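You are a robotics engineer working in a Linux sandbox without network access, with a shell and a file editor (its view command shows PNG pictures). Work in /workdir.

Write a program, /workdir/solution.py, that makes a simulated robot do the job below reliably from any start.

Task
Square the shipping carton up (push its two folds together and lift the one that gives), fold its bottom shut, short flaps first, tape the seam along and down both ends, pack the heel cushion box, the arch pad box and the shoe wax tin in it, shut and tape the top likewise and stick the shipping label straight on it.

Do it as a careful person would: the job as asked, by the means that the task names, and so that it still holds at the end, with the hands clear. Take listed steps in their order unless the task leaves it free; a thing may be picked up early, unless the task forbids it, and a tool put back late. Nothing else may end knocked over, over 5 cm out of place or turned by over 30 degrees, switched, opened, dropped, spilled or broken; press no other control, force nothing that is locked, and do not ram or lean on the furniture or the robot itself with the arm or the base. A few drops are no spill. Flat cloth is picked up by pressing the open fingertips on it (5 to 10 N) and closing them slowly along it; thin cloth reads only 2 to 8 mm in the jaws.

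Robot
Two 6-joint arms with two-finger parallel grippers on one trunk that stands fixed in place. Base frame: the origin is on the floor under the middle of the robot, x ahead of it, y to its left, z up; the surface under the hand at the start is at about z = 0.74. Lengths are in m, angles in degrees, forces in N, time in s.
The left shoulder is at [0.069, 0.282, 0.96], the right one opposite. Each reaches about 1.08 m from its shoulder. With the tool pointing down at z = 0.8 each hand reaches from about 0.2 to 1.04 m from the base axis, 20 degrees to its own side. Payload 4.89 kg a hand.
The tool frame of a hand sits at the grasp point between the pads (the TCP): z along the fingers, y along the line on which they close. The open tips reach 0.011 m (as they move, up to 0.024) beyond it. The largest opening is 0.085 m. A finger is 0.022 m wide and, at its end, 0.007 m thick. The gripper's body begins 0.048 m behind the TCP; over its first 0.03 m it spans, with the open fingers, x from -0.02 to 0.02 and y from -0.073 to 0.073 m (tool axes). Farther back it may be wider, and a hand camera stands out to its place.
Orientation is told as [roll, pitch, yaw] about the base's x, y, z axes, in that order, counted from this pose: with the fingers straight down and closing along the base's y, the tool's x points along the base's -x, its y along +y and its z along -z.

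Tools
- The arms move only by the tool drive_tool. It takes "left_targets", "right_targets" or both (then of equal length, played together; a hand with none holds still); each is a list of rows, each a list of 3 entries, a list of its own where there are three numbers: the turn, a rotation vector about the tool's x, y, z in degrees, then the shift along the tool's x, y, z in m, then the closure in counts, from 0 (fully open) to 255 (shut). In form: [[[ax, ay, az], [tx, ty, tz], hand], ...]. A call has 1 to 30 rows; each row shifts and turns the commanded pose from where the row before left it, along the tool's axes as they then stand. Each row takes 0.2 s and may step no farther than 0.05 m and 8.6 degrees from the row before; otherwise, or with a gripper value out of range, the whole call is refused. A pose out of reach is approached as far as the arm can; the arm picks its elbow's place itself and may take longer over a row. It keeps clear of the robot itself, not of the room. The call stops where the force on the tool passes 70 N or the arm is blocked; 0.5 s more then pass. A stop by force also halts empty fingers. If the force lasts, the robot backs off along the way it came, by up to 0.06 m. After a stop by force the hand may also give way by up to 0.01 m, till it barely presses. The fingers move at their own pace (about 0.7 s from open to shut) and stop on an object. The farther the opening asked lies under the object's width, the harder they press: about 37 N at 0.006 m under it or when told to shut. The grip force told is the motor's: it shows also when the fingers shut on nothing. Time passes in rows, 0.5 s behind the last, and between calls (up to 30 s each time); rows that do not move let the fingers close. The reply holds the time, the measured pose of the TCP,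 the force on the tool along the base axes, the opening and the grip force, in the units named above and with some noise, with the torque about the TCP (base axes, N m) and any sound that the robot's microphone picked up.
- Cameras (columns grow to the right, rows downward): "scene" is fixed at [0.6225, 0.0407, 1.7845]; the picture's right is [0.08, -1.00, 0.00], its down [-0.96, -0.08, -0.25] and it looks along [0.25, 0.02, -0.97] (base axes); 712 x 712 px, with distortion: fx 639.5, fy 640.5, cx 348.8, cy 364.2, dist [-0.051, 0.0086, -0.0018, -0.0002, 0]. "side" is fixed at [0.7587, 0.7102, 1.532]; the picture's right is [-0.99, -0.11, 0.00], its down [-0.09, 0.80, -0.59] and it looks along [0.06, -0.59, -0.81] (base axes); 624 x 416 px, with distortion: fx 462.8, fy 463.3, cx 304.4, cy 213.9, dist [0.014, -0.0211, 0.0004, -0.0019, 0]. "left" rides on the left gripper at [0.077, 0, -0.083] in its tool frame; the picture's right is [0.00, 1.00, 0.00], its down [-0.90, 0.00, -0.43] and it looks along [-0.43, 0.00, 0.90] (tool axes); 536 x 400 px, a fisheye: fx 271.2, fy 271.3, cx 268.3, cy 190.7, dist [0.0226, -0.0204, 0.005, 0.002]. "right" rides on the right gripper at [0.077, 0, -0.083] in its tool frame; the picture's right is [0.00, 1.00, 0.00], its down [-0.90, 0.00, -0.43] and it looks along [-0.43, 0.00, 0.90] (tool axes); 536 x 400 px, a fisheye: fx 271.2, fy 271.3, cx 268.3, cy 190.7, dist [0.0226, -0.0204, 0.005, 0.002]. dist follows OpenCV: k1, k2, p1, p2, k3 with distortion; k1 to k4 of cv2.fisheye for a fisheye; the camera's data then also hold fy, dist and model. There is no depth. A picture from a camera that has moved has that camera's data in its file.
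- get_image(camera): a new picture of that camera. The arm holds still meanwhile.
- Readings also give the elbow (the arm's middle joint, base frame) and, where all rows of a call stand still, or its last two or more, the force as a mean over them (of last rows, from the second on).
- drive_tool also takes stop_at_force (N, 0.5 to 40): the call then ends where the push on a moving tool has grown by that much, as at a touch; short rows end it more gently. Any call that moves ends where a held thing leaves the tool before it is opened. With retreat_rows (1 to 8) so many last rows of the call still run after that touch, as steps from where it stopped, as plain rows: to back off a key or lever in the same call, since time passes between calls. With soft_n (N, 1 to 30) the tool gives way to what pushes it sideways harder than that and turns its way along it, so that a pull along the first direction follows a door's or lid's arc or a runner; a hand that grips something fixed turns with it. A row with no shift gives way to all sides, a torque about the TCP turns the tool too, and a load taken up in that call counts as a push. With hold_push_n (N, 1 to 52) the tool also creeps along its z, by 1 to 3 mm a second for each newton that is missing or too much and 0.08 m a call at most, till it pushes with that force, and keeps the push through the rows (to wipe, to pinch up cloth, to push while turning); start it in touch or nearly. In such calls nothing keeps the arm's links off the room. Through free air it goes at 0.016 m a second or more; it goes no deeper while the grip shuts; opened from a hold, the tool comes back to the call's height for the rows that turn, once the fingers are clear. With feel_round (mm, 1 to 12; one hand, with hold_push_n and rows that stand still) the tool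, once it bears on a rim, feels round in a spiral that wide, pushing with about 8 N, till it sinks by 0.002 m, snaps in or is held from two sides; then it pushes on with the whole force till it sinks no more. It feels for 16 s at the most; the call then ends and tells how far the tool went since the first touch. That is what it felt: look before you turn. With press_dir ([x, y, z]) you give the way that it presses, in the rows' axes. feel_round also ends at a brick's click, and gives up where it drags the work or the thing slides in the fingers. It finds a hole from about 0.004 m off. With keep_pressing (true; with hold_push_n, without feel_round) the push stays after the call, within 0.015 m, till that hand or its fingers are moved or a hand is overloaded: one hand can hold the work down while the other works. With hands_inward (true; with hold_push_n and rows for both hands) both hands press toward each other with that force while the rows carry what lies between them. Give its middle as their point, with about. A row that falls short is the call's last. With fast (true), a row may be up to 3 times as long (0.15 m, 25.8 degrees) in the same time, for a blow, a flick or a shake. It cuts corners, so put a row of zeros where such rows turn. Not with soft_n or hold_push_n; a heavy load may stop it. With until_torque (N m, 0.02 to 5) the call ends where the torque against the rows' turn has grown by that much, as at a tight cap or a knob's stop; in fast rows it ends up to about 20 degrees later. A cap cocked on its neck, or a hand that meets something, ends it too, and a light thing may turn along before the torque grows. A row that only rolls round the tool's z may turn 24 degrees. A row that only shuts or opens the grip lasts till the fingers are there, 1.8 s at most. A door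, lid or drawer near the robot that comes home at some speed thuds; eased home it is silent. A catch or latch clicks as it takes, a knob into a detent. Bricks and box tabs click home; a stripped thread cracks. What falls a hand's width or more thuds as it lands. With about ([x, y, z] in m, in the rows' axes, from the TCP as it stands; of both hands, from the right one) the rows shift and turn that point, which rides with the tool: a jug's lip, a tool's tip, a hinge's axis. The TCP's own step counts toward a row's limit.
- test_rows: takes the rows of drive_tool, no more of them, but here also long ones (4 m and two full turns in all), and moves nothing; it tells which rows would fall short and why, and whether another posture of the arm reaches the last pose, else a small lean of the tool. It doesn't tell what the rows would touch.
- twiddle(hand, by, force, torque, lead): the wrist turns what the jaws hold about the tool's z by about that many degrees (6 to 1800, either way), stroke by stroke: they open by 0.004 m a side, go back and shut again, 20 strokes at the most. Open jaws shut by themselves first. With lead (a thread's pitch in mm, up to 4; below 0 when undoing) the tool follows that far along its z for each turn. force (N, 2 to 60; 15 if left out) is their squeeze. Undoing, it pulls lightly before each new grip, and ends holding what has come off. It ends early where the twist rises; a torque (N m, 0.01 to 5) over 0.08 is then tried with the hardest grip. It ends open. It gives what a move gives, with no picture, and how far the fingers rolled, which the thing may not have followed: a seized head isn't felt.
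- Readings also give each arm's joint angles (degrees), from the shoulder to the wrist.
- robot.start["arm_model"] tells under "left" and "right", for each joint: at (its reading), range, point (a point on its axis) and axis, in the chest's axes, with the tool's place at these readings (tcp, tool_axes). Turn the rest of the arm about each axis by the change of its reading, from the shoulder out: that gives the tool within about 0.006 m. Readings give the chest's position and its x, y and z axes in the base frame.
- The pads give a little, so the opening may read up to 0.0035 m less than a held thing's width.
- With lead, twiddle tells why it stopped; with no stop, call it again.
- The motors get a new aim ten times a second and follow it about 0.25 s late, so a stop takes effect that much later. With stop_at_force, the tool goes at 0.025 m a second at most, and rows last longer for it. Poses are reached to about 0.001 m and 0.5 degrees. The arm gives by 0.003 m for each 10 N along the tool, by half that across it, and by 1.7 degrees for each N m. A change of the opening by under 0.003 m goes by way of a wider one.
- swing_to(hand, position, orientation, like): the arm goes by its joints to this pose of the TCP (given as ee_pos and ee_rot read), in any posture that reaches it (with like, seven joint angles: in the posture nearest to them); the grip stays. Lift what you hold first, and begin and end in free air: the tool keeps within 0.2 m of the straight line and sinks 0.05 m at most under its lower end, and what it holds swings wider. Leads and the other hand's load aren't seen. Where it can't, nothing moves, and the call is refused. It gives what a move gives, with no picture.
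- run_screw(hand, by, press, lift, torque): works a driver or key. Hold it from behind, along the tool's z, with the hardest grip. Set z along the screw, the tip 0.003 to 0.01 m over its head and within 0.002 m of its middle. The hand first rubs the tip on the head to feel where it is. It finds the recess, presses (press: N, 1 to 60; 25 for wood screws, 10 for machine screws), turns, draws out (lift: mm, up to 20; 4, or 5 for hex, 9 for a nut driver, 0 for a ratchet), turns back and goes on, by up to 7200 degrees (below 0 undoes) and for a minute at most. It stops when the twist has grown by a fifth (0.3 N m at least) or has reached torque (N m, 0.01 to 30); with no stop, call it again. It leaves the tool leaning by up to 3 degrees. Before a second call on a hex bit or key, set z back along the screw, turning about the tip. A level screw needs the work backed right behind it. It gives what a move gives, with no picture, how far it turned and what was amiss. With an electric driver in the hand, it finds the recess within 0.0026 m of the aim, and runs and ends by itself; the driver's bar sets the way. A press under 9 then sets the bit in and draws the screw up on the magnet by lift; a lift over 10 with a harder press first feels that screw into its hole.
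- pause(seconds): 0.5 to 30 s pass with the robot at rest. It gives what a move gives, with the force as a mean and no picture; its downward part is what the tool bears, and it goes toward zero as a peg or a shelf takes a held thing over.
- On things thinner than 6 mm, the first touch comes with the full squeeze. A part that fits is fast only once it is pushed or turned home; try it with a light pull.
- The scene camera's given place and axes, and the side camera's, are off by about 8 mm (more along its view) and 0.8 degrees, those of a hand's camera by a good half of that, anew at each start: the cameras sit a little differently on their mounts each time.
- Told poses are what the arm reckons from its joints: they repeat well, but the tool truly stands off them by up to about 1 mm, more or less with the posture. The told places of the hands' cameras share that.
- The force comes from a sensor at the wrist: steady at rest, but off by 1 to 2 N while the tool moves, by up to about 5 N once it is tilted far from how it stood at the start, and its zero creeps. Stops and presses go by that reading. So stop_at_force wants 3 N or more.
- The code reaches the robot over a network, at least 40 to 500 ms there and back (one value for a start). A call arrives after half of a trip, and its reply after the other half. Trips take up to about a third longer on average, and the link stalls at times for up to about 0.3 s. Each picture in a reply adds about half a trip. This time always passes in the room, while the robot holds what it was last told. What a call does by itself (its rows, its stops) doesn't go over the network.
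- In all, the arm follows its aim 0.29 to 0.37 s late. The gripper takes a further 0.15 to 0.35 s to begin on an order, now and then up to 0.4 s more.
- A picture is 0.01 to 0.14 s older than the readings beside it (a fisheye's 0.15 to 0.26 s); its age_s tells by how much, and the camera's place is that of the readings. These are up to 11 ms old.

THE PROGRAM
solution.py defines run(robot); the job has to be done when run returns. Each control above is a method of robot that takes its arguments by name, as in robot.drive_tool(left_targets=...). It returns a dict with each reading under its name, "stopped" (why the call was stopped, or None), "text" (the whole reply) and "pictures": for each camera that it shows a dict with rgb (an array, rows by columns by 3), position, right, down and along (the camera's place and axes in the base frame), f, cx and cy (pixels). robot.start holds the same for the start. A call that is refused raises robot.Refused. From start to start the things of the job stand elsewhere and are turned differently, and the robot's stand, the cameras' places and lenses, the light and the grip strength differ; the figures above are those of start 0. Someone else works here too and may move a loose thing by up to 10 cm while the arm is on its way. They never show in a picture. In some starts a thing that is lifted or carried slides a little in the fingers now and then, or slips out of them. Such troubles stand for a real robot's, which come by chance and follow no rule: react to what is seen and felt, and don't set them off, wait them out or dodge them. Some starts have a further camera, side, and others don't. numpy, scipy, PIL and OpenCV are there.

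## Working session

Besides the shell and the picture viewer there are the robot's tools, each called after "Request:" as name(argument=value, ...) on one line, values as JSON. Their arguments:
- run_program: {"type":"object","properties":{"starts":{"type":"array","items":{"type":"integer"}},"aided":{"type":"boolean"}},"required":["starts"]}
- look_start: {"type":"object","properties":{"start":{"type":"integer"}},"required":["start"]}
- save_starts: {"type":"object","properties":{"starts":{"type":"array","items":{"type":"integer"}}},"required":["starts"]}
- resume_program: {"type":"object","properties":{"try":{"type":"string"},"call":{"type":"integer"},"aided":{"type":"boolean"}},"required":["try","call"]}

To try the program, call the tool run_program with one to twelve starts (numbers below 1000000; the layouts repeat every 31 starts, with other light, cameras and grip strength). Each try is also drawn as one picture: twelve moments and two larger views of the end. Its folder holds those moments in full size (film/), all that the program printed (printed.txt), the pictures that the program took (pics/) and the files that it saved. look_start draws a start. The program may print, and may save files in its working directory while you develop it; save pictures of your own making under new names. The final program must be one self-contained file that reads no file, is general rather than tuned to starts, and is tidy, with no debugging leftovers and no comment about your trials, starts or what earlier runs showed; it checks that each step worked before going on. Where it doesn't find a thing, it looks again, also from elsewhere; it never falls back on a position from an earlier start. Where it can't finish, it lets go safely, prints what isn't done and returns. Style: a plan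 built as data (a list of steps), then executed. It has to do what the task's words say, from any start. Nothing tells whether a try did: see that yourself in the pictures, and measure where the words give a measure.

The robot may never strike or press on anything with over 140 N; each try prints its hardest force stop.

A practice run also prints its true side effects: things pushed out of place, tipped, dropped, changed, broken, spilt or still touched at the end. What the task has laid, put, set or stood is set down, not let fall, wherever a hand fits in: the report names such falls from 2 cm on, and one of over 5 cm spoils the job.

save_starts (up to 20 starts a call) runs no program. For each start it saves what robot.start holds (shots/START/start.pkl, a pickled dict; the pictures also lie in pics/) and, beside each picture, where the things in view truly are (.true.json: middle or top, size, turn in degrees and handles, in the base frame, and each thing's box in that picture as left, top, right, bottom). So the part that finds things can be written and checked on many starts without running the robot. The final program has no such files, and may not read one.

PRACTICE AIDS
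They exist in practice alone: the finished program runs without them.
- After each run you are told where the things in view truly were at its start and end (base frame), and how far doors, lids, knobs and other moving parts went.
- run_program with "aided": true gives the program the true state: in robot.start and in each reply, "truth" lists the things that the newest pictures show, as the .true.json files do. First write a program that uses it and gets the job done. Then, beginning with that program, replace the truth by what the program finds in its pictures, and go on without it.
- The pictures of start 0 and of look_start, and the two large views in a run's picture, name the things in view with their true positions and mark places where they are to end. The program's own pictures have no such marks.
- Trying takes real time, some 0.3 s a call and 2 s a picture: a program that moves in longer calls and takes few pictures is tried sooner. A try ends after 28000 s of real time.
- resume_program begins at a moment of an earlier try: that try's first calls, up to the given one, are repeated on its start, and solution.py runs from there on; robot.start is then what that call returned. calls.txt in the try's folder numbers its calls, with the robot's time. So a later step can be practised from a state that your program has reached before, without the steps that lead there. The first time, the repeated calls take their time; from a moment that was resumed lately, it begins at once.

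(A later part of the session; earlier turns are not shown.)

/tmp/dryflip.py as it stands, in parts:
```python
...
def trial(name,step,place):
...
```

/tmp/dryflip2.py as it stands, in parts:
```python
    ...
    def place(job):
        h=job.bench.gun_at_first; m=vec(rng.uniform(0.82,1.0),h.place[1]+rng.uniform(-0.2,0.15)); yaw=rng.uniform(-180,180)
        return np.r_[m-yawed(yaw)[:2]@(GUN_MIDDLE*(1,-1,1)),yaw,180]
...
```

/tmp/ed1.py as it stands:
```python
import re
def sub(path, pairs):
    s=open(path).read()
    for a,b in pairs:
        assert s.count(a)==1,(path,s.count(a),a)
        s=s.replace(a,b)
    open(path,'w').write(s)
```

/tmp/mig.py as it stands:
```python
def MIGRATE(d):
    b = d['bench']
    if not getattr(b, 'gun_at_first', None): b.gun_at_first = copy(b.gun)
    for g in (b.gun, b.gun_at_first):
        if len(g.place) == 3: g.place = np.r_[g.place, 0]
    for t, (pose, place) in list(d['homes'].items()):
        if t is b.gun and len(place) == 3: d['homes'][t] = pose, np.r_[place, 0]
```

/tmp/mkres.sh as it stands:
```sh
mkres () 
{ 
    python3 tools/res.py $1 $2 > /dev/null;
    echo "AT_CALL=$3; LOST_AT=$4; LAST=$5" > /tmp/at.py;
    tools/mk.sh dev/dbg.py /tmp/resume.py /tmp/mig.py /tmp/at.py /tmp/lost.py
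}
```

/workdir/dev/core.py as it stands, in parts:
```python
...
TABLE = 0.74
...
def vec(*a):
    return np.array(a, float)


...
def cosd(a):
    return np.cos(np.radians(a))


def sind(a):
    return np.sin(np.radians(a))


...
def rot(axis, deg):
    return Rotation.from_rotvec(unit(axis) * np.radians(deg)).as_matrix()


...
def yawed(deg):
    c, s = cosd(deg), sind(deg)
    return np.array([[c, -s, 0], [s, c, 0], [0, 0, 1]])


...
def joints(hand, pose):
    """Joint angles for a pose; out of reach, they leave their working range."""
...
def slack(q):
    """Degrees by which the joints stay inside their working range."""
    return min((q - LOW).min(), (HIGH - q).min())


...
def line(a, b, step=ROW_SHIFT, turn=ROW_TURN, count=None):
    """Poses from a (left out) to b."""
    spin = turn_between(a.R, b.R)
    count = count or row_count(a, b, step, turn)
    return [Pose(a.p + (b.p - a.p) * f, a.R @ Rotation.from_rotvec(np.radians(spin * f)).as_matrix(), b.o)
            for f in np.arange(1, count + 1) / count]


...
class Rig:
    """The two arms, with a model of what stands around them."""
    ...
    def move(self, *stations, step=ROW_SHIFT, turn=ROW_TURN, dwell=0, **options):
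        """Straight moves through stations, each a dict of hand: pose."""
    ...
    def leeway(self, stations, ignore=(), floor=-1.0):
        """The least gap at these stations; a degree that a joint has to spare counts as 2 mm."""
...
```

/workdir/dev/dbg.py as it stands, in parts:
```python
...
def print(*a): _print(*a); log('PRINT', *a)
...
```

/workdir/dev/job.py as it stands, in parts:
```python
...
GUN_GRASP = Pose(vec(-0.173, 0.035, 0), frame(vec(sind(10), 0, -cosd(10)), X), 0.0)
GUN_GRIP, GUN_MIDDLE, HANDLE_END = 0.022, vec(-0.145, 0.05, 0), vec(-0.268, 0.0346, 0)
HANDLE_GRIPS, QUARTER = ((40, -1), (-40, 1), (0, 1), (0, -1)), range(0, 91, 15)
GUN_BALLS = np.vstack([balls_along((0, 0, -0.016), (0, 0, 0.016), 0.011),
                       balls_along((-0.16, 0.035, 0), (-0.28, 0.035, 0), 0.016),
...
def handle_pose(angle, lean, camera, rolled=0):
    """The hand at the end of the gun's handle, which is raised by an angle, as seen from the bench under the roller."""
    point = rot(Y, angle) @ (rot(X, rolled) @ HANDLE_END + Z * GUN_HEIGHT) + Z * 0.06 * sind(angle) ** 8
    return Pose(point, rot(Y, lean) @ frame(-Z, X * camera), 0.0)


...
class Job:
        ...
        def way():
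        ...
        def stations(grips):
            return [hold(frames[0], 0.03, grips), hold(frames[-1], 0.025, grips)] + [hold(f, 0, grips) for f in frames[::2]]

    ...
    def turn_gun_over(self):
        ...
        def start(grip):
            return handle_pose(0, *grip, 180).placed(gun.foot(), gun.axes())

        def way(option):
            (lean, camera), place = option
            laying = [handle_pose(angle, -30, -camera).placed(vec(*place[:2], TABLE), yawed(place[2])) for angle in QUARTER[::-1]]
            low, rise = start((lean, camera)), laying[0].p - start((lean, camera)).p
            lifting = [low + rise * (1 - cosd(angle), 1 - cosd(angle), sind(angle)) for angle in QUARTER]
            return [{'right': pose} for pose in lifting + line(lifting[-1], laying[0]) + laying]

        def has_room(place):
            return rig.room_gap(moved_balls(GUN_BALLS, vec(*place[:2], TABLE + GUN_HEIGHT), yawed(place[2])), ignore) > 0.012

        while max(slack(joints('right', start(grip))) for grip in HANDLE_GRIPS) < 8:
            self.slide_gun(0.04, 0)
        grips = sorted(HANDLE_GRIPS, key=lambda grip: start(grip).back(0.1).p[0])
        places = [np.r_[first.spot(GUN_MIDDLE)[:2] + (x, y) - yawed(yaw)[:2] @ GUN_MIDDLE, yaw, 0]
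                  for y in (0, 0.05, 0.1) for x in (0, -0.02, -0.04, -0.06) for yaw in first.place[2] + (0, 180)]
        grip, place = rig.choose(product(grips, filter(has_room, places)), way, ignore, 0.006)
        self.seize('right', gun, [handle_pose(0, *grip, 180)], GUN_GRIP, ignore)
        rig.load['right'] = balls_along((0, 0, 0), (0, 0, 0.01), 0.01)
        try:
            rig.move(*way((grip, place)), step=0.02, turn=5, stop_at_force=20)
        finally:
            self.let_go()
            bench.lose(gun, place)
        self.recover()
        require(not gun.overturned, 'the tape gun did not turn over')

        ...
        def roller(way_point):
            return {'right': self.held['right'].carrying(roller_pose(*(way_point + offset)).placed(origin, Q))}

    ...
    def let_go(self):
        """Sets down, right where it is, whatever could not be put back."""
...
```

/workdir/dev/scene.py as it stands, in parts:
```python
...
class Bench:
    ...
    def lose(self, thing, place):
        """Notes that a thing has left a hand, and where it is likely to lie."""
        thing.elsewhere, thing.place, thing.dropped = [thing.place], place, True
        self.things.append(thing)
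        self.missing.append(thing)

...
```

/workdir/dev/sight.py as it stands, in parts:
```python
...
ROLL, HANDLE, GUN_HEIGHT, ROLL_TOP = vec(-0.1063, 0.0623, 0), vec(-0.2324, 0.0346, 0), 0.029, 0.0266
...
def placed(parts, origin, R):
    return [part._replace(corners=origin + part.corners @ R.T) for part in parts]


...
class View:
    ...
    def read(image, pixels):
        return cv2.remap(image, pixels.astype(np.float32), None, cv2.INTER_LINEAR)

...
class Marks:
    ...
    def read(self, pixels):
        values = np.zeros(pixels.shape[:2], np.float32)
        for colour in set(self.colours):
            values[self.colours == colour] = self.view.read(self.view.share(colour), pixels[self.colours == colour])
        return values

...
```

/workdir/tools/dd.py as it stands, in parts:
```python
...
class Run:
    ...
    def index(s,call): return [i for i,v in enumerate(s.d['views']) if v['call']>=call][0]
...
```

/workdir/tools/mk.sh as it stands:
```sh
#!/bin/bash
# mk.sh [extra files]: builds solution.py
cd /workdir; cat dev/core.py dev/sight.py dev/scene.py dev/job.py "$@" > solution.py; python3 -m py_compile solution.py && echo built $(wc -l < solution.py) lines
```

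```bash
cd /workdir; grep -n "class Gun" -A62 dev/sight.py; grep -n "^GUN_\|^ROLL\|^HANDLE" dev/sight.py; cat /tmp/dryflip2.py; cat /tmp/fshow.py
```

```text
184:class Gun(Thing):
185-    """The tape gun on its side, placed by its roller: x toward its nose, y toward its blade.
186-
187-    Its place goes on with how far it has rolled over. Overturned, its plate hides most of the roll's core."""
188-    turns, play, most_turn, righting = np.arange(-180, 180, 9), (0.01, 0.001, 0.001, 20), 8, 30
189-
190-    overturned = property(lambda self: self.place[3] > 0)
191-
192-    def shape(self, rolled):
193-        core = block(ROLL + Z * ROLL_TOP * cosd(rolled), (0.0726, 0.0726, 0.0004), form=ROUND)
194-        parts = [Part(core[:, 2:14] if rolled else core, 'red'),
195-                 Part(block(HANDLE, (0.126, 0.0197, 0.0234)), 'red'),
196-                 Part(block(ROLL, (0.104, 0.104, 0.051), form=ROUND), None, False),
197-                 Part(block(vec(-0.131, 0.047, -0.028), (0.1, 0.06, 0.002)), None, False),
198-                 Part(block(vec(-0.02, 0.01, 0), (0.064, 0.044, 0.058)), None, False)]
199-        return placed(parts, *self.lie(rolled))
200-
201-    @staticmethod
202-    def lie(rolled):
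203-        """Where its roller is over the bench, and its axes; overturned, it has its nose a little up."""
204-        return Z * (GUN_HEIGHT + 0.0066 * bool(rolled)), rot(Y, -3 * bool(rolled)) @ rot(X, rolled)
205-
206-    def headings(self, place):
207-        return [heading for posture in self.postures(place) for heading in Thing.headings(self, posture)]
208-
209-    def postures(self, place):
210-        return [np.r_[place[:3], rolled] for rolled in (0, 180)] if self.dropped else [place]
211-
212-    def shape_in_hand(self):
213-        return self.shape(0)[:1]
214-
215-    def spot(self, point):
216-        origin, Q = self.lie(self.place[3])
217-        return self.foot() + self.axes() @ (origin + Q @ point)
218-
219-    def sidestep(self):
220-        """The fingers come up against the roll, which keeps the gun from tipping between them."""
221-        return self.axes()[:, 0] * 0.009
222-
223-
224-class Label(Thing):
225-    """The shipping label; its place goes on with the height at which it lies."""
226-    turns = np.arange(-60, 61, 10)
227-
228-    def shape(self, height):
229-        return [Part(block(Z * height, (LABEL_LENGTH, LABEL_WIDTH, 0.0004)), 'white')]
230-
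231-
232-class Feeder(Label):
233-    """The label feeder, placed by the label that it holds out."""
234-    spread = Label.spread + (0.003,)
235-
236-    def shape(self, height):
237-        body = block(vec(0.014, 0, height / 2 - 0.0005), (0.118, 0.12, height - 0.001))
238-        return super().shape(height) + [Part(body, None, False)]
239-
240-
241-class Held(Thing):
242-    """A thing in a hand; its place is how far it has slid along the tool's axes and turned between the pads."""
243-
244-    def __init__(self, thing, grasp, balls):
245-        super().__init__(thing.name, 0, 0, 0, 0)
246-        self.thing, self.pose, self.balls = thing, grasp, moved_balls(balls, *grasp.inverse())
12:ROLL, HANDLE, GUN_HEIGHT, ROLL_TOP = vec(-0.1063, 0.0623, 0), vec(-0.2324, 0.0346, 0), 0.029, 0.0266
exec(open('/tmp/dryflip.py').read().split("if __name__=='__main__'")[0])
rng=np.random.default_rng(int(args[0])); names=[n for n in sorted(os.listdir('/workdir/runs')) if n[:3] in('055','056') and n!='055_start189']
res=[]
while len(res)<25:
    def place(job):
        h=job.bench.gun_at_first; m=vec(rng.uniform(0.82,1.0),h.place[1]+rng.uniform(-0.2,0.15)); yaw=rng.uniform(-180,180)
        return np.r_[m-yawed(yaw)[:2]@(GUN_MIDDLE*(1,-1,1)),yaw,180]
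    r=trial(rng.choice(names),rng.choice([8,19]),place)
    if r is not None: res.append(r)
print('ok',sum(res),'of',len(res))
import re
t=open('/tmp/f1.txt').read()+open('/tmp/f2.txt').read()
for blk in re.split(r'\n(?=0\d\d_|ok )',t):
    L=[l for l in blk.split('\n') if not re.search('r-bench|r-tape gun|r-back|choose flip',l)]
    if any('FAIL' in l or '!!' in l or l.startswith('ok ') for l in L): print('\n'.join(l[:190] for l in L))
```

```bash
cd /workdir; grep -n "def handle_pose" -A6 runs/057_start229/solution.py; grep -n "def turn_gun_over" -A40 runs/057_start229/solution.py; cat /tmp/dryflip.py
```

```text
1310:def handle_pose(angle, lean, camera, rolled=0):
1311-    """The hand at the end of the gun's handle, which is raised by an angle, as seen from the bench under the roller."""
1312-    point = rot(Y, angle) @ (rot(X, rolled) @ HANDLE_END + Z * GUN_HEIGHT) + Z * 0.011 * sind(angle)
1313-    return Pose(point, rot(Y, lean) @ frame(-Z, X * camera), 0.0)
1314-
1315-
1316-def pinch_pose(point, ahead, pitch, o=0.0):
1706:    def turn_gun_over(self):
1707-        """Lifts the gun by the end of its handle, so that it swings down between the pads, and lays it the other way."""
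1708-        rig, bench, gun, first = self.rig, self.bench, self.bench.gun, self.bench.gun_at_first
1709-        ignore = [gun.name, 'bench', 'back']
1710-
1711-        def lifting(grip):
1712-            start = handle_pose(0, *grip, 180).placed(gun.foot(), gun.axes())
1713-            back = max(start.p[0] - HANGING_X, 0)
1714-            way = [start + vec(back * (cosd(angle) - 1), 0, HANGING_LIFT * sind(angle)) for angle in range(0, 91, 15)]
1715-            return [{'right': pose} for pose in (*way, Pose(way[-1].p, gun.axes() @ handle_pose(0, 0, grip[1]).R, 0.0))]
1716-
1717-        def laying(place):
1718-            way = [handle_pose(90, lean, -grip[1]) + Z * 0.02 for lean in (0, -30)]
1719-            way += [handle_pose(angle, -30, -grip[1]) for angle in range(75, -1, -15)]
1720-            return [{'right': pose.placed(vec(*place[:2], TABLE), yawed(place[2]))} for pose in way]
1721-
1722-        def has_room(place):
1723-            return rig.room_gap(moved_balls(GUN_BALLS, vec(*place[:2], TABLE + GUN_HEIGHT), yawed(place[2])), ['bench']) > 0.015
1724-
1725-        while max(rig.leeway(lifting(grip), ignore) for grip in HANDLE_GRIPS) < 0.006 and gun.spot(HANDLE)[0] > HANGING_X:
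1726-            self.slide_gun(0.04, 0)
1727-        grip = rig.choose(sorted(HANDLE_GRIPS, key=lambda grip: lifting(grip)[0]['right'].back(0.1).p[0]), lifting, ignore, 0.006)
1728-        self.seize('right', gun, [handle_pose(0, *grip, 180)], GUN_GRIP, ignore)
1729-        hanging = moved_balls(GUN_BALLS - np.r_[HANDLE_END, -0.01], np.zeros(3), rot(Y, 90))
1730-        rig.load['right'], place = moved_balls(hanging, np.zeros(3), handle_pose(90, 0, -grip[1]).R.T), gun.place
1731-        try:
1732-            rig.move(*lifting(grip), step=0.02, turn=5)
1733-            places = [np.r_[first.spot(GUN_MIDDLE)[:2] + (x, y) - yawed(yaw)[:2] @ GUN_MIDDLE, yaw]
1734-                      for y in (0, 0.05, 0.1, 0.15) for x in (0, -0.025, -0.05, -0.1) for yaw in first.place[2] + (0, 180)]
1735-            place = rig.choose(filter(has_room, places), laying, ignore, 0.01)
1736-            rig.travel(laying(place)[0])
1737-            rig.move(*laying(place)[1:], step=0.02, turn=5)
1738-        finally:
1739-            self.let_go()
1740-            bench.lose(gun, np.r_[place[:3], 0])
1741-        self.recover()
1742-        require(not gun.overturned, 'the tape gun did not turn over')
1743-
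1744-    def take_gun(self):
1745-        if self.bench.gun.overturned:
1746-            self.turn_gun_over()
import sys; args=sys.argv[1:]; sys.argv=sys.argv[:1]
exec(open('/workdir/tools/dry2.py').read().split("if __name__")[0])
import io
exec(open('/tmp/mig.py').read())
def thaw(b):
    class U(pickle.Unpickler):
        def persistent_load(s,i): return None if i in('robot','reading','none') else globals()[i[4:]]
    return U(io.BytesIO(b)).load()
_seize=Job.seize
def seize(self,hand,thing,g,width,*a): self.rig.robot.width=(hand,width); return _seize(self,hand,thing,g,width,*a)
Job.seize=seize
_slide=Job.slide_gun
def slide(self,shift,twist):
    g=self.bench.gun; c=g.spot(ROLL); print('   slide',round(shift,3),twist)
    try: _slide(self,shift,twist)
    except Failure as e:
        if 'under' not in str(e) and 'slide along' not in str(e): raise
    g.place=g.place.copy(); g.place[2]+=twist; g.place[:2]+=(c-X*shift-g.spot(ROLL))[:2]; self.bench.map_room()
Job.slide_gun=slide
def trial(name,step,place):
    d=thaw(open('/workdir/runs/%s/dump.pkl'%name,'rb').read()); job=thaw([b for c,(n,b) in d['states'].items() if n==step][0]); MIGRATE(job.__dict__)
    st={}
    for h in HANDS:
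        job.rig.aim[h]=p=overview(HANDS)[h]; st.update({h+'_ee_pos':p.p,h+'_ee_rot':Rotation.from_matrix(p.R@DOWN).as_euler('xyz',degrees=True),h+'_opening':OPEN})
    F=Fake(st); F.job=job; F.title='flip'; job.rig.robot=F; job.rig.reading=F.start
    gun=job.bench.gun; gun.place=np.array(place(job) if callable(place) else place,float); gun.dropped=True; job.bench.map_room()
    if gun.place[3] and min(b.gap(moved_balls(moved_balls(GUN_BALLS,*gun.lie(180)),gun.foot(),gun.axes())) for n,b in job.rig.room.items() if n in('carton','label feeder'))<0.003: return
    print(name,step,gun.place,'home',job.bench.gun_at_first.place,'feeder',job.bench.feeder.place[:3])
    try: job.take_gun(); print('   ok laid',gun.place); return True
    except Failure as e:
        import traceback; print('   FAIL',e,[(f.name,f.lineno) for f in traceback.extract_tb(e.__traceback__)][1:]); return False
if __name__=='__main__':
    trial('056_start229',19,(0.856,-0.494,198.2,180))
    trial('052_start183',8,(0.848,-0.140,140,180))
```

```bash
cd /workdir; cat > /tmp/e.py <<'EOF'
exec(open('/tmp/ed1.py').read().split('\nsub(')[0])
sub('/workdir/dev/job.py',[
("GUN_GRIP, GUN_MIDDLE, HANDLE_END = 0.022, vec(-0.145, 0.05, 0), vec(-0.268, 0.0346, 0)",
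 "GUN_GRIP, GUN_NOSE, GUN_MIDDLE, HANDLE_END = 0.022, X * 0.032, vec(-0.145, 0.05, 0), vec(-0.268, 0.0346, 0)"),
('''    """The hand at the end of the gun's handle, which is raised by an angle, as seen from the bench under the roller."""
    point = rot(Y, angle) @ (rot(X, rolled) @ HANDLE_END + Z * GUN_HEIGHT) + Z * 0.06 * sind(angle) ** 8
''','''    """The hand at the end of the gun's handle, which is raised about the nose, as seen from the bench under the roller."""
    point = rot(Y, angle) @ (rot(X, rolled) @ HANDLE_END + Z * GUN_HEIGHT - GUN_NOSE) + GUN_NOSE
'''),
('''            laying = [handle_pose(angle, -30, -camera).placed(vec(*place[:2], TABLE), yawed(place[2])) for angle in QUARTER[::-1]]
            low, rise = start((lean, camera)), laying[0].p - start((lean, camera)).p
            lifting = [low + rise * (1 - cosd(angle), 1 - cosd(angle), sind(angle)) for angle in QUARTER]
            return [{'right': pose} for pose in lifting + line(lifting[-1], laying[0]) + laying]
''','''            laying = [handle_pose(a, -30, -camera).placed(vec(*place[:2], TABLE), yawed(place[2])) for a in QUARTER[::-1]]
            low, high = start((lean, camera)), laying[0] + Z * 0.02
            lifting = [low + (high.p - low.p) * (1 - cosd(a), 1 - cosd(a), sind(a)) for a in QUARTER]
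            return [{'right': pose} for pose in lifting + line(lifting[-1], high) + laying]
'''),
('''        try:
            rig.move(*way((grip, place)), step=0.02, turn=5, stop_at_force=20)
        finally:
            self.let_go()
            bench.lose(gun, place)
''','''        try:
            rig.move(*way((grip, place)), step=0.02, turn=5, stop_at_force=30)
        finally:
            bench.lose(gun, place)
            self.let_go()
'''),
])
EOF
python3 /tmp/e.py; tools/mk.sh; python3 /tmp/dryflip.py 2>&1 | cut -c1-200 | tail -20; source /tmp/mkres.sh; mkres 056_start229 343 360 "(0.966,-0.0085)" 3
```

```text
built 2052 lines
   !! flip | seize 1601  {'r-back': -0.0461}
   !! flip | seize 1603  {'r-tape gun': -0.0104, 'r-back': -0.0461}
   !! flip | turn_gun_over 1733  {'r-back': -0.0461}
   !! flip | let_go 1989  {'r-bench': -0.0246}
   !! flip | let_go 1991  {'r-bench': -0.0126}
   !! flip | seize 1601  {'r-tape gun': 0.0}
   !! flip | seize 1603  {'r-tape gun': -0.0108}
   ok laid [ 0.929 -0.272 90.835  0.   ]
052_start183 8 [  0.848  -0.14  140.    180.   ] home [ 0.982 -0.158 96.353  0.   ] feeder [  0.677  -0.138 -10.322]
   slide 0.04 0
   !! flip | slide_gun 1688  {'r-tape gun': -0.0115}
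   !! flip | seize 1599 travel {'r-back': -0.0186}
   !! flip | seize 1601  {'r-back': -0.0453}
   !! flip | seize 1603  {'r-tape gun': -0.0104, 'r-back': -0.0406}
   !! flip | turn_gun_over 1733  {'r-back': -0.0406}
   !! flip | let_go 1989  {'r-bench': -0.0245}
   !! flip | let_go 1991  {'r-bench': -0.0126}
   !! flip | seize 1601  {'r-tape gun': 0.0001}
   !! flip | seize 1603  {'r-tape gun': -0.0107}
   ok laid [  0.875  -0.457 276.353   0.   ]
built 2236 lines
```

Request:
resume_program(try="056_start229", call=360)

```text
start 229: the program ran to its end; ended at 1139 s after 116 calls; force stops 0; side effects: order gun on the floor; picture: runs/059_start229/film.png
truly, at the start (base frame, m): shipping carton middle [0.749, 0.076, 0.742], turned -73.0 degrees; heel cushion box middle [0.706, 0.305, 0.767], turned -59.0 degrees; shipping carton inside top [0.707, 0.063, 0.833], turned -73.0 degrees; arch pad box middle [0.774, 0.346, 0.764], turned -59.0 degrees; shoe wax tin middle [0.841, 0.387, 0.761], turned -59.0 degrees; shipping label middle [0.726, -0.387, 0.815], turned -89.0 degrees; shipping carton back bottom flap middle [0.71, -0.124, 0.752], turned to 0.0 degrees (shut 90.0, open 0.0); shipping carton right bottom flap middle [0.719, -0.142, 0.745], turned to -0.0 degrees (shut 90.0, open 0.0); shipping carton back wall middle [0.802, -0.096, 0.752], turned to 178.0 degrees (shut 90.0, open 0.0); shipping carton front bottom flap middle [0.657, 0.048, 0.742], turned to 0.0 degrees (shut 90.0, open 0.0); shipping carton left bottom flap middle [0.655, 0.068, 0.749], turned to 0.0 degrees (shut 90.0, open 0.0); shipping carton right wall middle [0.808, -0.116, 0.745], turned to 2.0 degrees (shut 90.0, open 0.0); order board middle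 [0.772, 0.345, 0.744], turned -59.0 degrees; shipping carton left wall middle [0.743, 0.095, 0.749], turned to 2.0 degrees (shut 90.0, open 0.0); label feeder middle [0.74, -0.386, 0.777], turned -89.0 degrees; shipping carton back top flap middle [0.894, -0.068, 0.752], turned to 0.0 degrees (shut 90.0, open 0.0)
truly, at the end (base frame, m): shipping carton middle [0.794, 0.073, 0.792], turned -41.0 degrees; arch pad box middle [0.775, -0.002, 0.762], turned -132.0 degrees; shipping label middle [0.726, -0.387, 0.815], turned -89.0 degrees; label feeder middle [0.74, -0.386, 0.777], turned -89.0 degrees; order board middle [0.772, 0.345, 0.744], turned -59.0 degrees; shipping carton back top flap middle [0.698, -0.039, 0.871], turned to 52.5 degrees (shut 90.0, open 0.0); shipping carton left top flap middle [0.684, 0.046, 0.841], turned to 87.7 degrees (shut 90.0, open 0.0); shipping carton left wall middle [0.65, 0.076, 0.792], turned to 89.8 degrees (shut 90.0, open 0.0)
truly, parts that move: shipping carton back bottom flap turns from 90 (shut) to 0 (open) degrees: 0 at the start, 0 to 90 on the way, 90 at the end; shipping carton right bottom flap turns from 90 (shut) to 0 (open) degrees: -0 at the start, -0 to 89.7 on the way, 89.7 at the end; shipping carton back wall turns from 90 (shut) to 0 (open) degrees: 178 at the start, 90.2 to 178 on the way, 90.2 at the end; shipping carton front bottom flap turns from 90 (shut) to 0 (open) degrees: 0 at the start, 0 to 90 on the way, 90 at the end; shipping carton left bottom flap turns from 90 (shut) to 0 (open) degrees: 0 at the start, 0 to 0 on the way, 0 at the end; shipping carton right wall turns from 90 (shut) to 0 (open) degrees: 2 at the start, 2 to 89.8 on the way, 89.8 at the end; shipping carton left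 wall turns from 90 (shut) to 0 (open) degrees: 2 at the start, 2 to 89.8 on the way, 89.8 at the end; shipping carton back top flap turns from 90 (shut) to 0 (open) degrees: 0 at the start, 0 to 52.5 on the way, 52.5 at the end
Trouble while trying to tape the top: the tape gun is not to be seen.
Trouble while trying to tape the top: the tape gun is not to be seen.
Trouble while trying to tape the top: the tape gun is not to be seen.
Trouble while trying to tape the top: the tape gun is not to be seen.
Trouble while trying to tape the top: the tape gun is not to be seen.
Trouble while trying to tape the top: the tape gun is not to be seen.
Not done: tape the top; put the gun back; check the top tape.
```

```bash
cd /workdir; cat runs/059_start229/log.txt | cut -c1-260 | head -40; ls runs/059_start229/film runs/059_start229/pics | head -40
```

```text
== step 19 lost after call 343 rss 93
362 831.0 free_hands:1967[4] |l 668 66 979 F-0.9 -1.5 0.0 o65.2
363 835.0 recover:1981/tr/fi[12] |l 854 32 1047 F0.3 -0.9 0.2 o85.1 |r 895 -275 1047 F0.4 2.1 2.0 o85.1
   SYNC right -0.2 1.6 -0.3 -0.0 -0.4 0.2
   NOTFOUND#0 tape gun 966.0 -8.5 89.9 0.0 | sh 0.00 fm 0 n 212 fits 14 cpu 2.8
368 844.9 recover:1981/tr/fi[11] |l 642 323 1134 F-0.6 -0.6 0.2 o85.1 |r 641 -264 1134 F0.1 1.2 0.3 o85.1
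   NOTFOUND#1 tape gun 966.0 -8.5 89.9 0.0 | sh 0.00 fm 0 n 186 fits 14 cpu 2.6
   loc#2 tape gun 854.0 -496.5 198.9 180.0 | sh 0.83 fm 14 n 156 fits 6 cpu 5.7
373 860.4 recover:1981/tr/fi[11] |l 684 155 1061 F-0.2 -1.7 0.4 o85.1 |r 724 -155 1061 F-0.4 1.8 1.6 o85.1
   loc#3 carton 736.9 4.9 48.6 89.0 112.3 52.5 270.0 | sh 0.93 fm 135 n 519 fits 4 cpu 0.7
== step 19 tape the top after call 377 rss 173
      choose [] 0.008
      choose [0.055, 0] 0.019
378 872.3 seize:1599/tr/ap[30] |r 956 -391 951 F0.3 2.9 1.0 o55.3
379 874.2 seize:1599/tr/ap[4] |r 1056 -391 831 F0.1 2.4 0.9 o55.3
383 881.7 seize:1601[3] |r 1098 -376 770 F0.2 3.4 0.5 o55.3
384 884.2 seize:1603/gr[1] |r 1098 -376 769 F0.7 3.0 1.0 o22.0
385 903.9 turn_gun_over:1733[30] |r 893 -211 1060 F0.5 2.3 -3.0 o22.0 T-0.28 -0.06 -0.17 g22
386 921.1 turn_gun_over:1733[30] |r 897 -487 915 F0.1 1.1 -0.3 o22.0 T-0.69 -0.07 0.11 g22
387 928.5 turn_gun_over:1733[8] |r 899 -540 772 F0.6 5.4 7.5 o22.0 T-0.64 0.09 0.02 g23
388 930.0 let_go:1989[1] |r 899 -540 769 F0.8 4.8 3.4 o22.0 STOP in row 1 (right hand): the force on the tool changed
389 932.9 let_go:1991/gr[1] |r 899 -541 770 F0.0 1.0 4.2 o85.1
390 934.6 let_go:1992[3] |r 898 -541 868 F-0.2 2.4 1.7 o85.1 heard: thud, thud
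392 941.3 recover:1981/tr/fi[20] |r 781 -515 1047 F-0.2 2.2 1.5 o85.1
   SYNC right -1.6 -1.6 -0.3 -0.1 -0.3 0.1
   NOTFOUND#5 tape gun 929.0 -272.3 90.8 0.0 | sh 0.00 fm 0 n 148 fits 14 cpu 1.8
396 949.1 recover:1981/tr/fi[9] |l 641 323 1134 F-0.7 -1.1 0.4 o85.1 |r 641 -263 1132 F-0.1 1.4 0.7 o85.1
   SYNC right -0.8 -0.1 -2.0 0.1 -0.0 -0.6
   NOTFOUND#6 tape gun 929.0 -272.3 90.8 0.0 | sh 0.00 fm 0 n 179 fits 14 cpu 2.6
   NOTFOUND#7 tape gun 929.0 -272.3 90.8 0.0 | sh 0.31 fm 2 n 155 fits 6 cpu 5.7
401 963.9 recover:1981/tr/fi[12] |r 858 -543 1048 F0.3 2.0 2.3 o85.1
   SYNC right -1.9 -1.1 0.8 0.3 0.1 0.5
   NOTFOUND#8 tape gun 929.0 -272.3 90.8 0.0 | sh 0.00 fm 0 n 148 fits 14 cpu 1.6
   NOTFOUND#9 tape gun 929.0 -272.3 90.8 0.0 | sh 0.08 fm 1 n 101 fits 6 cpu 3.6
FAILURE the tape gun is not to be seen [('tape', 1779), ('take_gun', 1742), ('turn_gun_over', 1737), ('recover', 1981), ('find', 1154)]
PRINT Trouble while trying to tape the top: the tape gun is not to be seen.
406 974.4 recover:1981/tr/fi[1] |r 860 -542 1047 F0.2 1.9 1.4 o85.1
   NOTFOUND#10 tape gun 929.0 -272.3 90.8 0.0 | sh 0.00 fm 0 n 148 fits 14 cpu 1.5
410 982.6 recover:1981/tr/fi[12] |l 641 323 1134 F-1.0 -0.8 0.7 o85.1 |r 641 -264 1134 F0.7 1.0 -0.1 o85.1
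   NOTFOUND#11 tape gun 929.0 -272.3 90.8 0.0 | sh 0.00 fm 0 n 178 fits 14 cpu 2.4
runs/059_start229/film:
00_825s.png
01_847s.png
02_876s.png
03_951s.png
04_976s.png
05_998s.png
06_1016s.png
07_1040s.png
08_1061s.png
09_1094s.png
10_1113s.png
11_1139s.png

runs/059_start229/pics:
414_scene.json
414_scene.png
415_left.json
415_left.png
416_right.json
416_right.png
419_scene.json
419_scene.png
420_left.json
420_left.png
421_right.json
421_right.png
424_scene.json
424_scene.png
425_left.json
425_left.png
426_right.json
426_right.png
430_scene.json
430_scene.png
431_right.json
431_right.png
444_scene.json
444_scene.png
445_right.json
```

View /workdir/runs/059_start229/film.png

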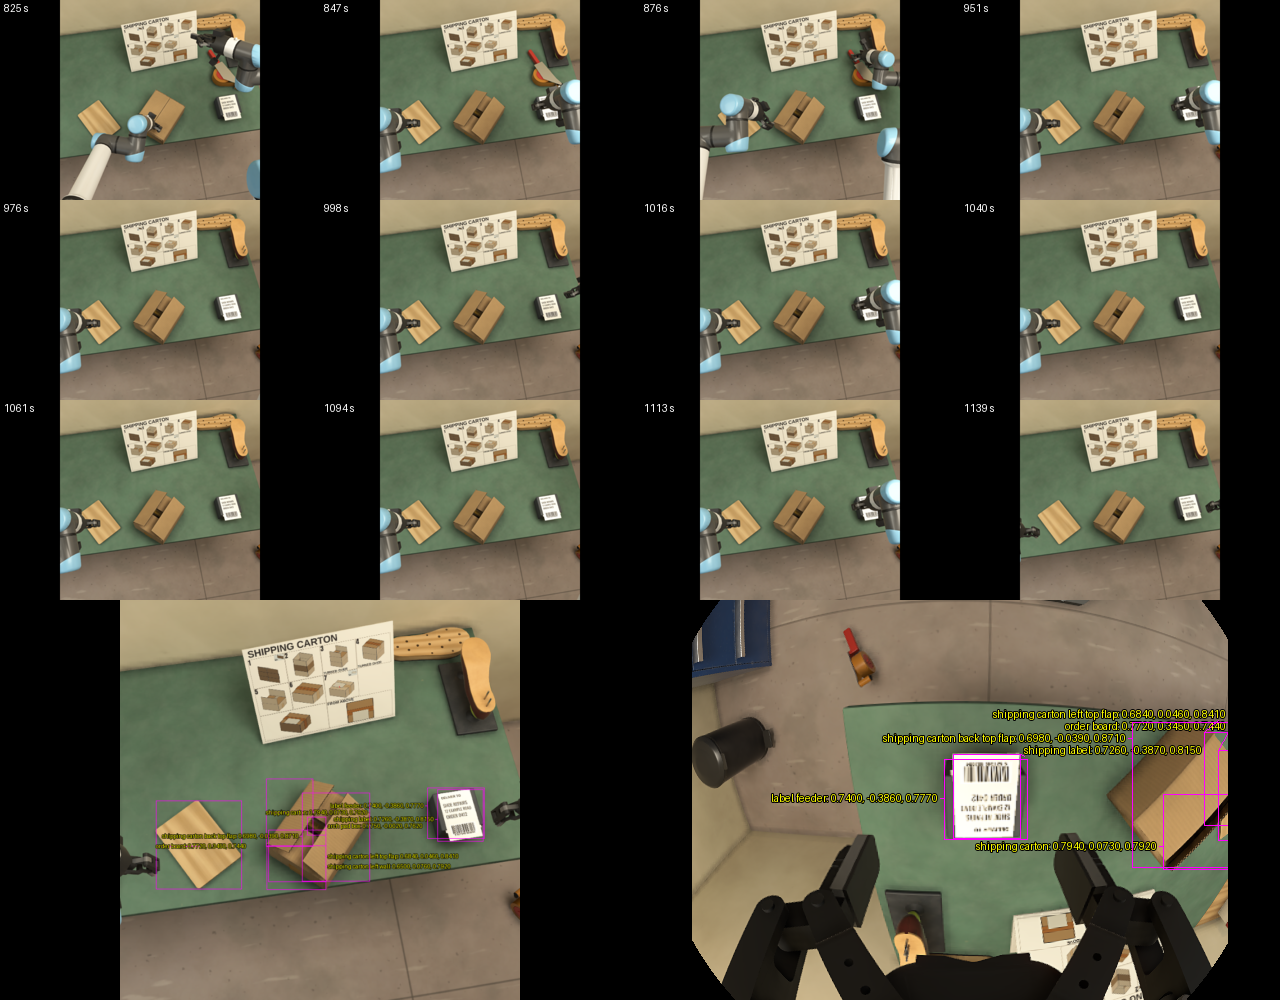

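```bash
cd /workdir; cat > /tmp/e.py <<'EOF'
exec(open('/tmp/ed1.py').read().split('\nsub(')[0])
s=open('/workdir/dev/job.py').read()
a=s.index("        def way(option):\n            (lean, camera), place = option"); b=s.index("        def has_room(place):")
s=s[:a]+'''        def way(option):
            """The pads keep the hanging gun aslant, so the wrist swings it past upright before it touches down."""
            grip, place = option
            high, swung, *laying = (handle_pose(angle, lean, -grip[1]).placed(vec(*place[:2], TABLE + up), yawed(place[2]))
                                    for angle, lean, up in GUN_LAYING)
            lifting = [start(grip) + (high.p - start(grip).p) * (1 - cosd(a), 1 - cosd(a), sind(a)) for a in range(0, 91, 15)]
            return [{'right': pose} for pose in (*lifting, *line(lifting[-1], high), swung, *laying)]

'''+s[b:]
s=s.replace("HANDLE_GRIPS, QUARTER = ((40, -1), (-40, 1), (0, 1), (0, -1)), range(0, 91, 15)\n","HANDLE_GRIPS = (40, -1), (-40, 1), (0, 1), (0, -1)\nGUN_LAYING = (90, 8, 0.02), (90, -30, 0.02), *((angle, -30, 0) for angle in range(90, -1, -15))\n")
s=s.replace("            high, swung, *laying = (","            high, *laying = (").replace("                                    for angle, lean, up in GUN_LAYING)","                             for angle, lean, up in GUN_LAYING)").replace("*line(lifting[-1], high), swung, *laying)","*line(lifting[-1], high), *laying)")
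open('/workdir/dev/job.py','w').write(s)
EOF
python3 /tmp/e.py; tools/mk.sh; python3 /tmp/dryflip.py 2>&1 | cut -c1-200 | grep -v '!!'; (timeout 250 python3 /tmp/dryflip2.py 1 > /tmp/f1.txt 2>&1 & timeout 250 python3 /tmp/dryflip2.py 2 > /tmp/f2.txt 2>&1; wait); tail -qn1 /tmp/f1.txt /tmp/f2.txt;  source /tmp/mkres.sh; mkres 056_start229 343 360 "(0.966,-0.0085)" 3
```

```text
built 2054 lines
056_start229 19 [  0.856  -0.494 198.2   180.   ] home [ 0.969 -0.272 90.835  0.   ] feeder [ 0.727 -0.385  0.994]
   slide 0.04 0
   FAIL there is no room for the arms [('take_gun', 1744), ('turn_gun_over', 1731), ('choose', 82), ('choose', 367), ('require', 26)]
052_start183 8 [  0.848  -0.14  140.    180.   ] home [ 0.982 -0.158 96.353  0.   ] feeder [  0.677  -0.138 -10.322]
   slide 0.04 0
   ok laid [  0.855  -0.407 276.353   0.   ]
ok 16 of 25
ok 14 of 25
built 2238 lines
```

```bash
cd /workdir; cat > /tmp/q.py <<'EOF'
exec(open('/tmp/dryflip.py').read().split("if __name__=='__main__'")[0])
for yaw in (90.8,270.8):
  for cam in (1,-1):
    print('yaw',yaw,'cam',cam)
    for x in (0.93,0.9,0.87,0.84,0.81):
      y=-0.272 if yaw<180 else -0.56
      print('  ',x,[ (l,int(slack(joints('right',handle_pose(90,l,cam).placed(vec(x+(0.035 if yaw<180 else -0.035),y,TABLE+0.02),yawed(yaw)))))) for l in (15,8,0,-15,-30,-40)], [int(slack(joints('right',handle_pose(a,-30,cam).placed(vec(x+(0.035 if yaw<180 else -0.035),y,TABLE),yawed(yaw))))) for a in (60,30,0)])
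EOF
python3 /tmp/q.py
```

```text
yaw 90.8 cam 1
   0.93 [(15, -13), (8, -13), (0, -13), (-15, -13), (-30, -13), (-40, -13)] [-5, 3, 8]
   0.9 [(15, -13), (8, -13), (0, -13), (-15, -3), (-30, 10), (-40, 16)] [18, 21, 24]
   0.87 [(15, -6), (8, 2), (0, 9), (-15, 18), (-30, 25), (-40, 29)] [30, 33, 35]
   0.84 [(15, 16), (8, 20), (0, 23), (-15, 30), (-30, 35), (-40, 36)] [40, 42, 44]
   0.81 [(15, 28), (8, 31), (0, 34), (-15, 39), (-30, 44), (-40, 36)] [47, 48, 49]
yaw 90.8 cam -1
   0.93 [(15, -13), (8, -13), (0, -13), (-15, -13), (-30, -13), (-40, -13)] [-5, 3, 8]
   0.9 [(15, -13), (8, -13), (0, -13), (-15, -3), (-30, 10), (-40, 16)] [18, 21, 24]
   0.87 [(15, -6), (8, 2), (0, 9), (-15, 18), (-30, 25), (-40, 29)] [30, 33, 35]
   0.84 [(15, 16), (8, 20), (0, 23), (-15, 30), (-30, 35), (-40, 36)] [40, 42, 44]
   0.81 [(15, 28), (8, 31), (0, 34), (-15, 39), (-30, 44), (-40, 36)] [47, 48, 49]
yaw 270.8 cam 1
   0.93 [(15, -13), (8, -13), (0, -13), (-15, -13), (-30, -13), (-40, 5)] [8, 14, 16]
   0.9 [(15, -13), (8, -13), (0, -13), (-15, 3), (-30, 16), (-40, 22)] [24, 27, 29]
   0.87 [(15, -13), (8, 0), (0, 9), (-15, 21), (-30, 29), (-40, 34)] [35, 38, 39]
   0.84 [(15, 14), (8, 19), (0, 24), (-15, 32), (-30, 39), (-40, 37)] [44, 46, 46]
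   0.81 [(15, 26), (8, 30), (0, 34), (-15, 41), (-30, 47), (-40, 37)] [46, 46, 46]
yaw 270.8 cam -1
   0.93 [(15, -13), (8, -13), (0, -13), (-15, -13), (-30, -13), (-40, 5)] [8, 14, 16]
   0.9 [(15, -13), (8, -13), (0, -13), (-15, 3), (-30, 16), (-40, 22)] [24, 27, 29]
   0.87 [(15, -13), (8, 0), (0, 9), (-15, 21), (-30, 29), (-40, 34)] [35, 38, 39]
   0.84 [(15, 14), (8, 19), (0, 24), (-15, 32), (-30, 39), (-40, 37)] [44, 46, 46]
   0.81 [(15, 26), (8, 30), (0, 34), (-15, 41), (-30, 47), (-40, 37)] [46, 46, 46]
```

```bash
cd /workdir; cat > /tmp/e.py <<'EOF'
exec(open('/tmp/ed1.py').read().split('\nsub(')[0])
sub('/workdir/dev/job.py',[
("for y in (0, 0.05, 0.1) for x in (0, -0.02, -0.04, -0.06) for yaw","for y in (0, 0.05, 0.1) for x in np.linspace(0, -0.12, 7) for yaw"),
("GUN_LAYING = (90, 8, 0.02)","GUN_LAYING = (90, 5, 0.02)"),
])
EOF
python3 /tmp/e.py; tools/mk.sh; python3 /tmp/dryflip.py 2>&1 | cut -c1-200 | grep -v '!!'; (timeout 250 python3 /tmp/dryflip2.py 1 > /tmp/f1.txt 2>&1 & timeout 250 python3 /tmp/dryflip2.py 2 > /tmp/f2.txt 2>&1; wait); tail -qn1 /tmp/f1.txt /tmp/f2.txt; grep -h FAIL /tmp/f1.txt /tmp/f2.txt | cut -c1-160; source /tmp/mkres.sh; mkres 056_start229 343 360 "(0.966,-0.0085)" 3
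```

```text
built 2054 lines
056_start229 19 [  0.856  -0.494 198.2   180.   ] home [ 0.969 -0.272 90.835  0.   ] feeder [ 0.727 -0.385  0.994]
   slide 0.04 0
   FAIL there is no room for the arms [('take_gun', 1744), ('turn_gun_over', 1731), ('choose', 82), ('choose', 367), ('require', 26)]
052_start183 8 [  0.848  -0.14  140.    180.   ] home [ 0.982 -0.158 96.353  0.   ] feeder [  0.677  -0.138 -10.322]
   slide 0.04 0
   ok laid [  0.835  -0.457 276.353   0.   ]
ok 18 of 25
ok 15 of 25
   FAIL there is no room for the arms [('take_gun', 1744), ('turn_gun_over', 1731), ('choose', 82), ('choose', 367), ('require', 26)]
   FAIL there is no room for the arms [('take_gun', 1744), ('turn_gun_over', 1731), ('choose', 82), ('choose', 367), ('require', 26)]
   FAIL there is no room for the arms [('take_gun', 1744), ('turn_gun_over', 1731), ('choose', 82), ('choose', 367), ('require', 26)]
   FAIL there is no room for the arms [('take_gun', 1744), ('turn_gun_over', 1731), ('choose', 82), ('choose', 367), ('require', 26)]
   FAIL there is no room for the arms [('take_gun', 1744), ('turn_gun_over', 1731), ('choose', 82), ('choose', 367), ('require', 26)]
   FAIL there is no room for the arms [('take_gun', 1744), ('turn_gun_over', 1731), ('choose', 82), ('choose', 367), ('require', 26)]
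   FAIL there is no room for the arms [('take_gun', 1744), ('turn_gun_over', 1731), ('choose', 82), ('choose', 367), ('require', 26)]
   FAIL there is no room for the arms [('take_gun', 1744), ('turn_gun_over', 1731), ('choose', 82), ('choose', 367), ('require', 26)]
   FAIL there is no room for the arms [('take_gun', 1744), ('turn_gun_over', 1731), ('choose', 82), ('choose', 367), ('require', 26)]
   FAIL there is no room for the arms [('take_gun', 1744), ('turn_gun_over', 1731), ('choose', 82), ('choose', 367), ('require', 26)]
   FAIL there is no room for the arms [('take_gun', 1744), ('turn_gun_over', 1731), ('choose', 82), ('choose', 367), ('require', 26)]
   FAIL there is no room for the arms [('take_gun', 1744), ('turn_gun_over', 1731), ('choose', 82), ('choose', 367), ('require', 26)]
   FAIL there is no room for the arms [('take_gun', 1744), ('turn_gun_over', 1731), ('choose', 82), ('choose', 367), ('require', 26)]
   FAIL there is no room for the arms [('take_gun', 1744), ('turn_gun_over', 1731), ('choose', 82), ('choose', 367), ('require', 26)]
   FAIL there is no room for the arms [('take_gun', 1744), ('turn_gun_over', 1731), ('choose', 82), ('choose', 367), ('require', 26)]
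   FAIL there is no room for the arms [('take_gun', 1744), ('turn_gun_over', 1731), ('choose', 82), ('choose', 367), ('require', 26)]
   FAIL there is no room for the arms [('take_gun', 1744), ('turn_gun_over', 1731), ('choose', 82), ('choose', 367), ('require', 26)]
built 2238 lines
```

```bash
cd /workdir; cat > /tmp/q.py <<'EOF'
exec(open('/tmp/dryflip.py').read().split("if __name__=='__main__'")[0])
_c=Rig.choose
def choose(self,options,stations,ignore=(),enough=0.02):
    if stations.__name__=='way':
        options=list(options)
        for o in options[:60]:
            st=stations(o); sl=[int(slack(joints('right',s['right']))) for s in st]; i=int(np.argmin(sl)); q=joints('right',st[i]['right'])
            print(o[0],o[1].round(3),'min',min(sl),'at',i,'of',len(sl),q.round(0), round(self.leeway(st,ignore),3))
    return _c(self,options,stations,ignore,enough)
Rig.choose=choose
trial('056_start229',19,(0.856,-0.494,198.2,180))
EOF
python3 /tmp/q.py | cut -c1-170 | grep -v '!!' | head -50
```

```text
056_start229 19 [  0.856  -0.494 198.2   180.   ] home [ 0.969 -0.272 90.835  0.   ] feeder [ 0.727 -0.385  0.994]
   slide 0.04 0
(40, -1) [ 0.969 -0.272 90.835  0.   ] min -13 at 14 of 25 [  4.  67.   0.  72.  88. 108.] -0.026
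(40, -1) [  0.873  -0.564 270.835   0.   ] min -13 at 19 of 29 [ -23.   66.    0.   67.   86. -122.] -0.026
(40, -1) [ 0.949 -0.272 90.835  0.   ] min -13 at 15 of 25 [  5.  66.   0.  68.  91. 101.] -0.026
(40, -1) [  0.853  -0.564 270.835   0.   ] min -13 at 20 of 29 [ -24.   65.    0.   63.   85. -115.] -0.026
(40, -1) [ 0.929 -0.272 90.835  0.   ] min -13 at 16 of 25 [ 6. 66.  0. 65. 95. 96.] -0.026
(40, -1) [  0.833  -0.564 270.835   0.   ] min -6 at 11 of 29 [-27.  35.  67. 125.  77. 177.] -0.013
(40, -1) [  0.813  -0.564 270.835   0.   ] min -5 at 11 of 29 [-28.  32.  71. 127.  77. 177.] -0.012
(40, -1) [ 0.969 -0.222 90.835  0.   ] min -13 at 13 of 25 [  7.  67.   0.  76.  86. 117.] -0.026
(40, -1) [  0.873  -0.514 270.835   0.   ] min -13 at 19 of 29 [ -20.   65.    0.   67.   86. -118.] -0.026
(40, -1) [ 0.949 -0.222 90.835  0.   ] min -13 at 14 of 25 [  8.  66.   0.  72.  89. 111.] -0.026
(40, -1) [  0.853  -0.514 270.835   0.   ] min -7 at 11 of 29 [ -23.   36.   65.  125.   79. -179.] -0.015
(40, -1) [ 0.929 -0.222 90.835  0.   ] min -13 at 15 of 25 [  9.  66.   0.  68.  92. 105.] -0.026
(40, -1) [  0.833  -0.514 270.835   0.   ] min -8 at 11 of 29 [ -23.   33.   69.  127.   79. -179.] -0.016
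(40, -1) [  0.813  -0.514 270.835   0.   ] min -8 at 11 of 29 [ -24.   30.   74.  128.   79. -180.] -0.017
(40, -1) [ 0.969 -0.172 90.835  0.   ] min -13 at 12 of 25 [ 10.  68.   0.  81.  84. 127.] -0.026
(40, -1) [  0.873  -0.464 270.835   0.   ] min -13 at 20 of 29 [ -17.   65.    0.   64.   85. -108.] -0.026
(40, -1) [ 0.949 -0.172 90.835  0.   ] min -13 at 13 of 25 [ 10.  67.   0.  76.  86. 121.] -0.026
(40, -1) [  0.853  -0.464 270.835   0.   ] min -6 at 10 of 29 [-20.  34.  70. 131.  78. 177.] -0.012
(40, -1) [ 0.929 -0.172 90.835  0.   ] min -13 at 14 of 25 [ 11.  66.   0.  72.  89. 115.] -0.026
(40, -1) [  0.833  -0.464 270.835   0.   ] min -5 at 10 of 29 [-20.  31.  74. 132.  78. 177.] -0.011
(40, -1) [ 0.909 -0.172 90.835  0.   ] min -13 at 15 of 25 [ 12.  66.   0.  68.  92. 108.] -0.026
(40, -1) [  0.813  -0.464 270.835   0.   ] min -5 at 10 of 29 [-21.  28.  78. 134.  78. 176.] -0.01
(0, 1) [ 0.969 -0.272 90.835  0.   ] min -13 at 0 of 24 [ -5.  87.   0.  87.  90. -23.] -0.026
(0, 1) [  0.873  -0.564 270.835   0.   ] min -13 at 0 of 28 [ -5.  87.   0.  87.  90. -23.] -0.026
(0, 1) [ 0.949 -0.272 90.835  0.   ] min -13 at 0 of 24 [ -5.  87.   0.  87.  90. -23.] -0.026
(0, 1) [  0.853  -0.564 270.835   0.   ] min -13 at 0 of 28 [ -5.  87.   0.  87.  90. -23.] -0.026
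(0, 1) [ 0.929 -0.272 90.835  0.   ] min -13 at 0 of 24 [ -5.  87.   0.  87.  90. -23.] -0.026
(0, 1) [  0.833  -0.564 270.835   0.   ] min -13 at 0 of 28 [ -5.  87.   0.  87.  90. -23.] -0.026
(0, 1) [  0.813  -0.564 270.835   0.   ] min -13 at 0 of 28 [ -5.  87.   0.  87.  90. -23.] -0.026
(0, 1) [ 0.969 -0.222 90.835  0.   ] min -13 at 0 of 24 [ -5.  87.   0.  87.  90. -23.] -0.026
(0, 1) [  0.873  -0.514 270.835   0.   ] min -13 at 0 of 28 [ -5.  87.   0.  87.  90. -23.] -0.026
(0, 1) [ 0.949 -0.222 90.835  0.   ] min -13 at 0 of 24 [ -5.  87.   0.  87.  90. -23.] -0.026
(0, 1) [  0.853  -0.514 270.835   0.   ] min -13 at 0 of 28 [ -5.  87.   0.  87.  90. -23.] -0.026
(0, 1) [ 0.929 -0.222 90.835  0.   ] min -13 at 0 of 24 [ -5.  87.   0.  87.  90. -23.] -0.026
(0, 1) [  0.833  -0.514 270.835   0.   ] min -13 at 0 of 28 [ -5.  87.   0.  87.  90. -23.] -0.026
(0, 1) [  0.813  -0.514 270.835   0.   ] min -13 at 0 of 28 [ -5.  87.   0.  87.  90. -23.] -0.026
(0, 1) [ 0.969 -0.172 90.835  0.   ] min -13 at 0 of 24 [ -5.  87.   0.  87.  90. -23.] -0.026
(0, 1) [  0.873  -0.464 270.835   0.   ] min -13 at 0 of 28 [ -5.  87.   0.  87.  90. -23.] -0.026
(0, 1) [ 0.949 -0.172 90.835  0.   ] min -13 at 0 of 24 [ -5.  87.   0.  87.  90. -23.] -0.026
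(0, 1) [  0.853  -0.464 270.835   0.   ] min -13 at 0 of 28 [ -5.  87.   0.  87.  90. -23.] -0.026
(0, 1) [ 0.929 -0.172 90.835  0.   ] min -13 at 0 of 24 [ -5.  87.   0.  87.  90. -23.] -0.026
(0, 1) [  0.833  -0.464 270.835   0.   ] min -13 at 0 of 28 [ -5.  87.   0.  87.  90. -23.] -0.026
(0, 1) [ 0.909 -0.172 90.835  0.   ] min -13 at 0 of 24 [ -5.  87.   0.  87.  90. -23.] -0.026
(0, 1) [  0.813  -0.464 270.835   0.   ] min -13 at 0 of 28 [ -5.  87.   0.  87.  90. -23.] -0.026
(0, -1) [ 0.969 -0.272 90.835  0.   ] min -13 at 0 of 24 [ -5.  87.   0.  87.  90. 157.] -0.026
(0, -1) [  0.873  -0.564 270.835   0.   ] min -13 at 0 of 28 [ -5.  87.   0.  87.  90. 157.] -0.026
(0, -1) [ 0.949 -0.272 90.835  0.   ] min -13 at 0 of 24 [ -5.  87.   0.  87.  90. 157.] -0.026
(0, -1) [  0.853  -0.564 270.835   0.   ] min -13 at 0 of 28 [ -5.  87.   0.  87.  90. 157.] -0.026
```

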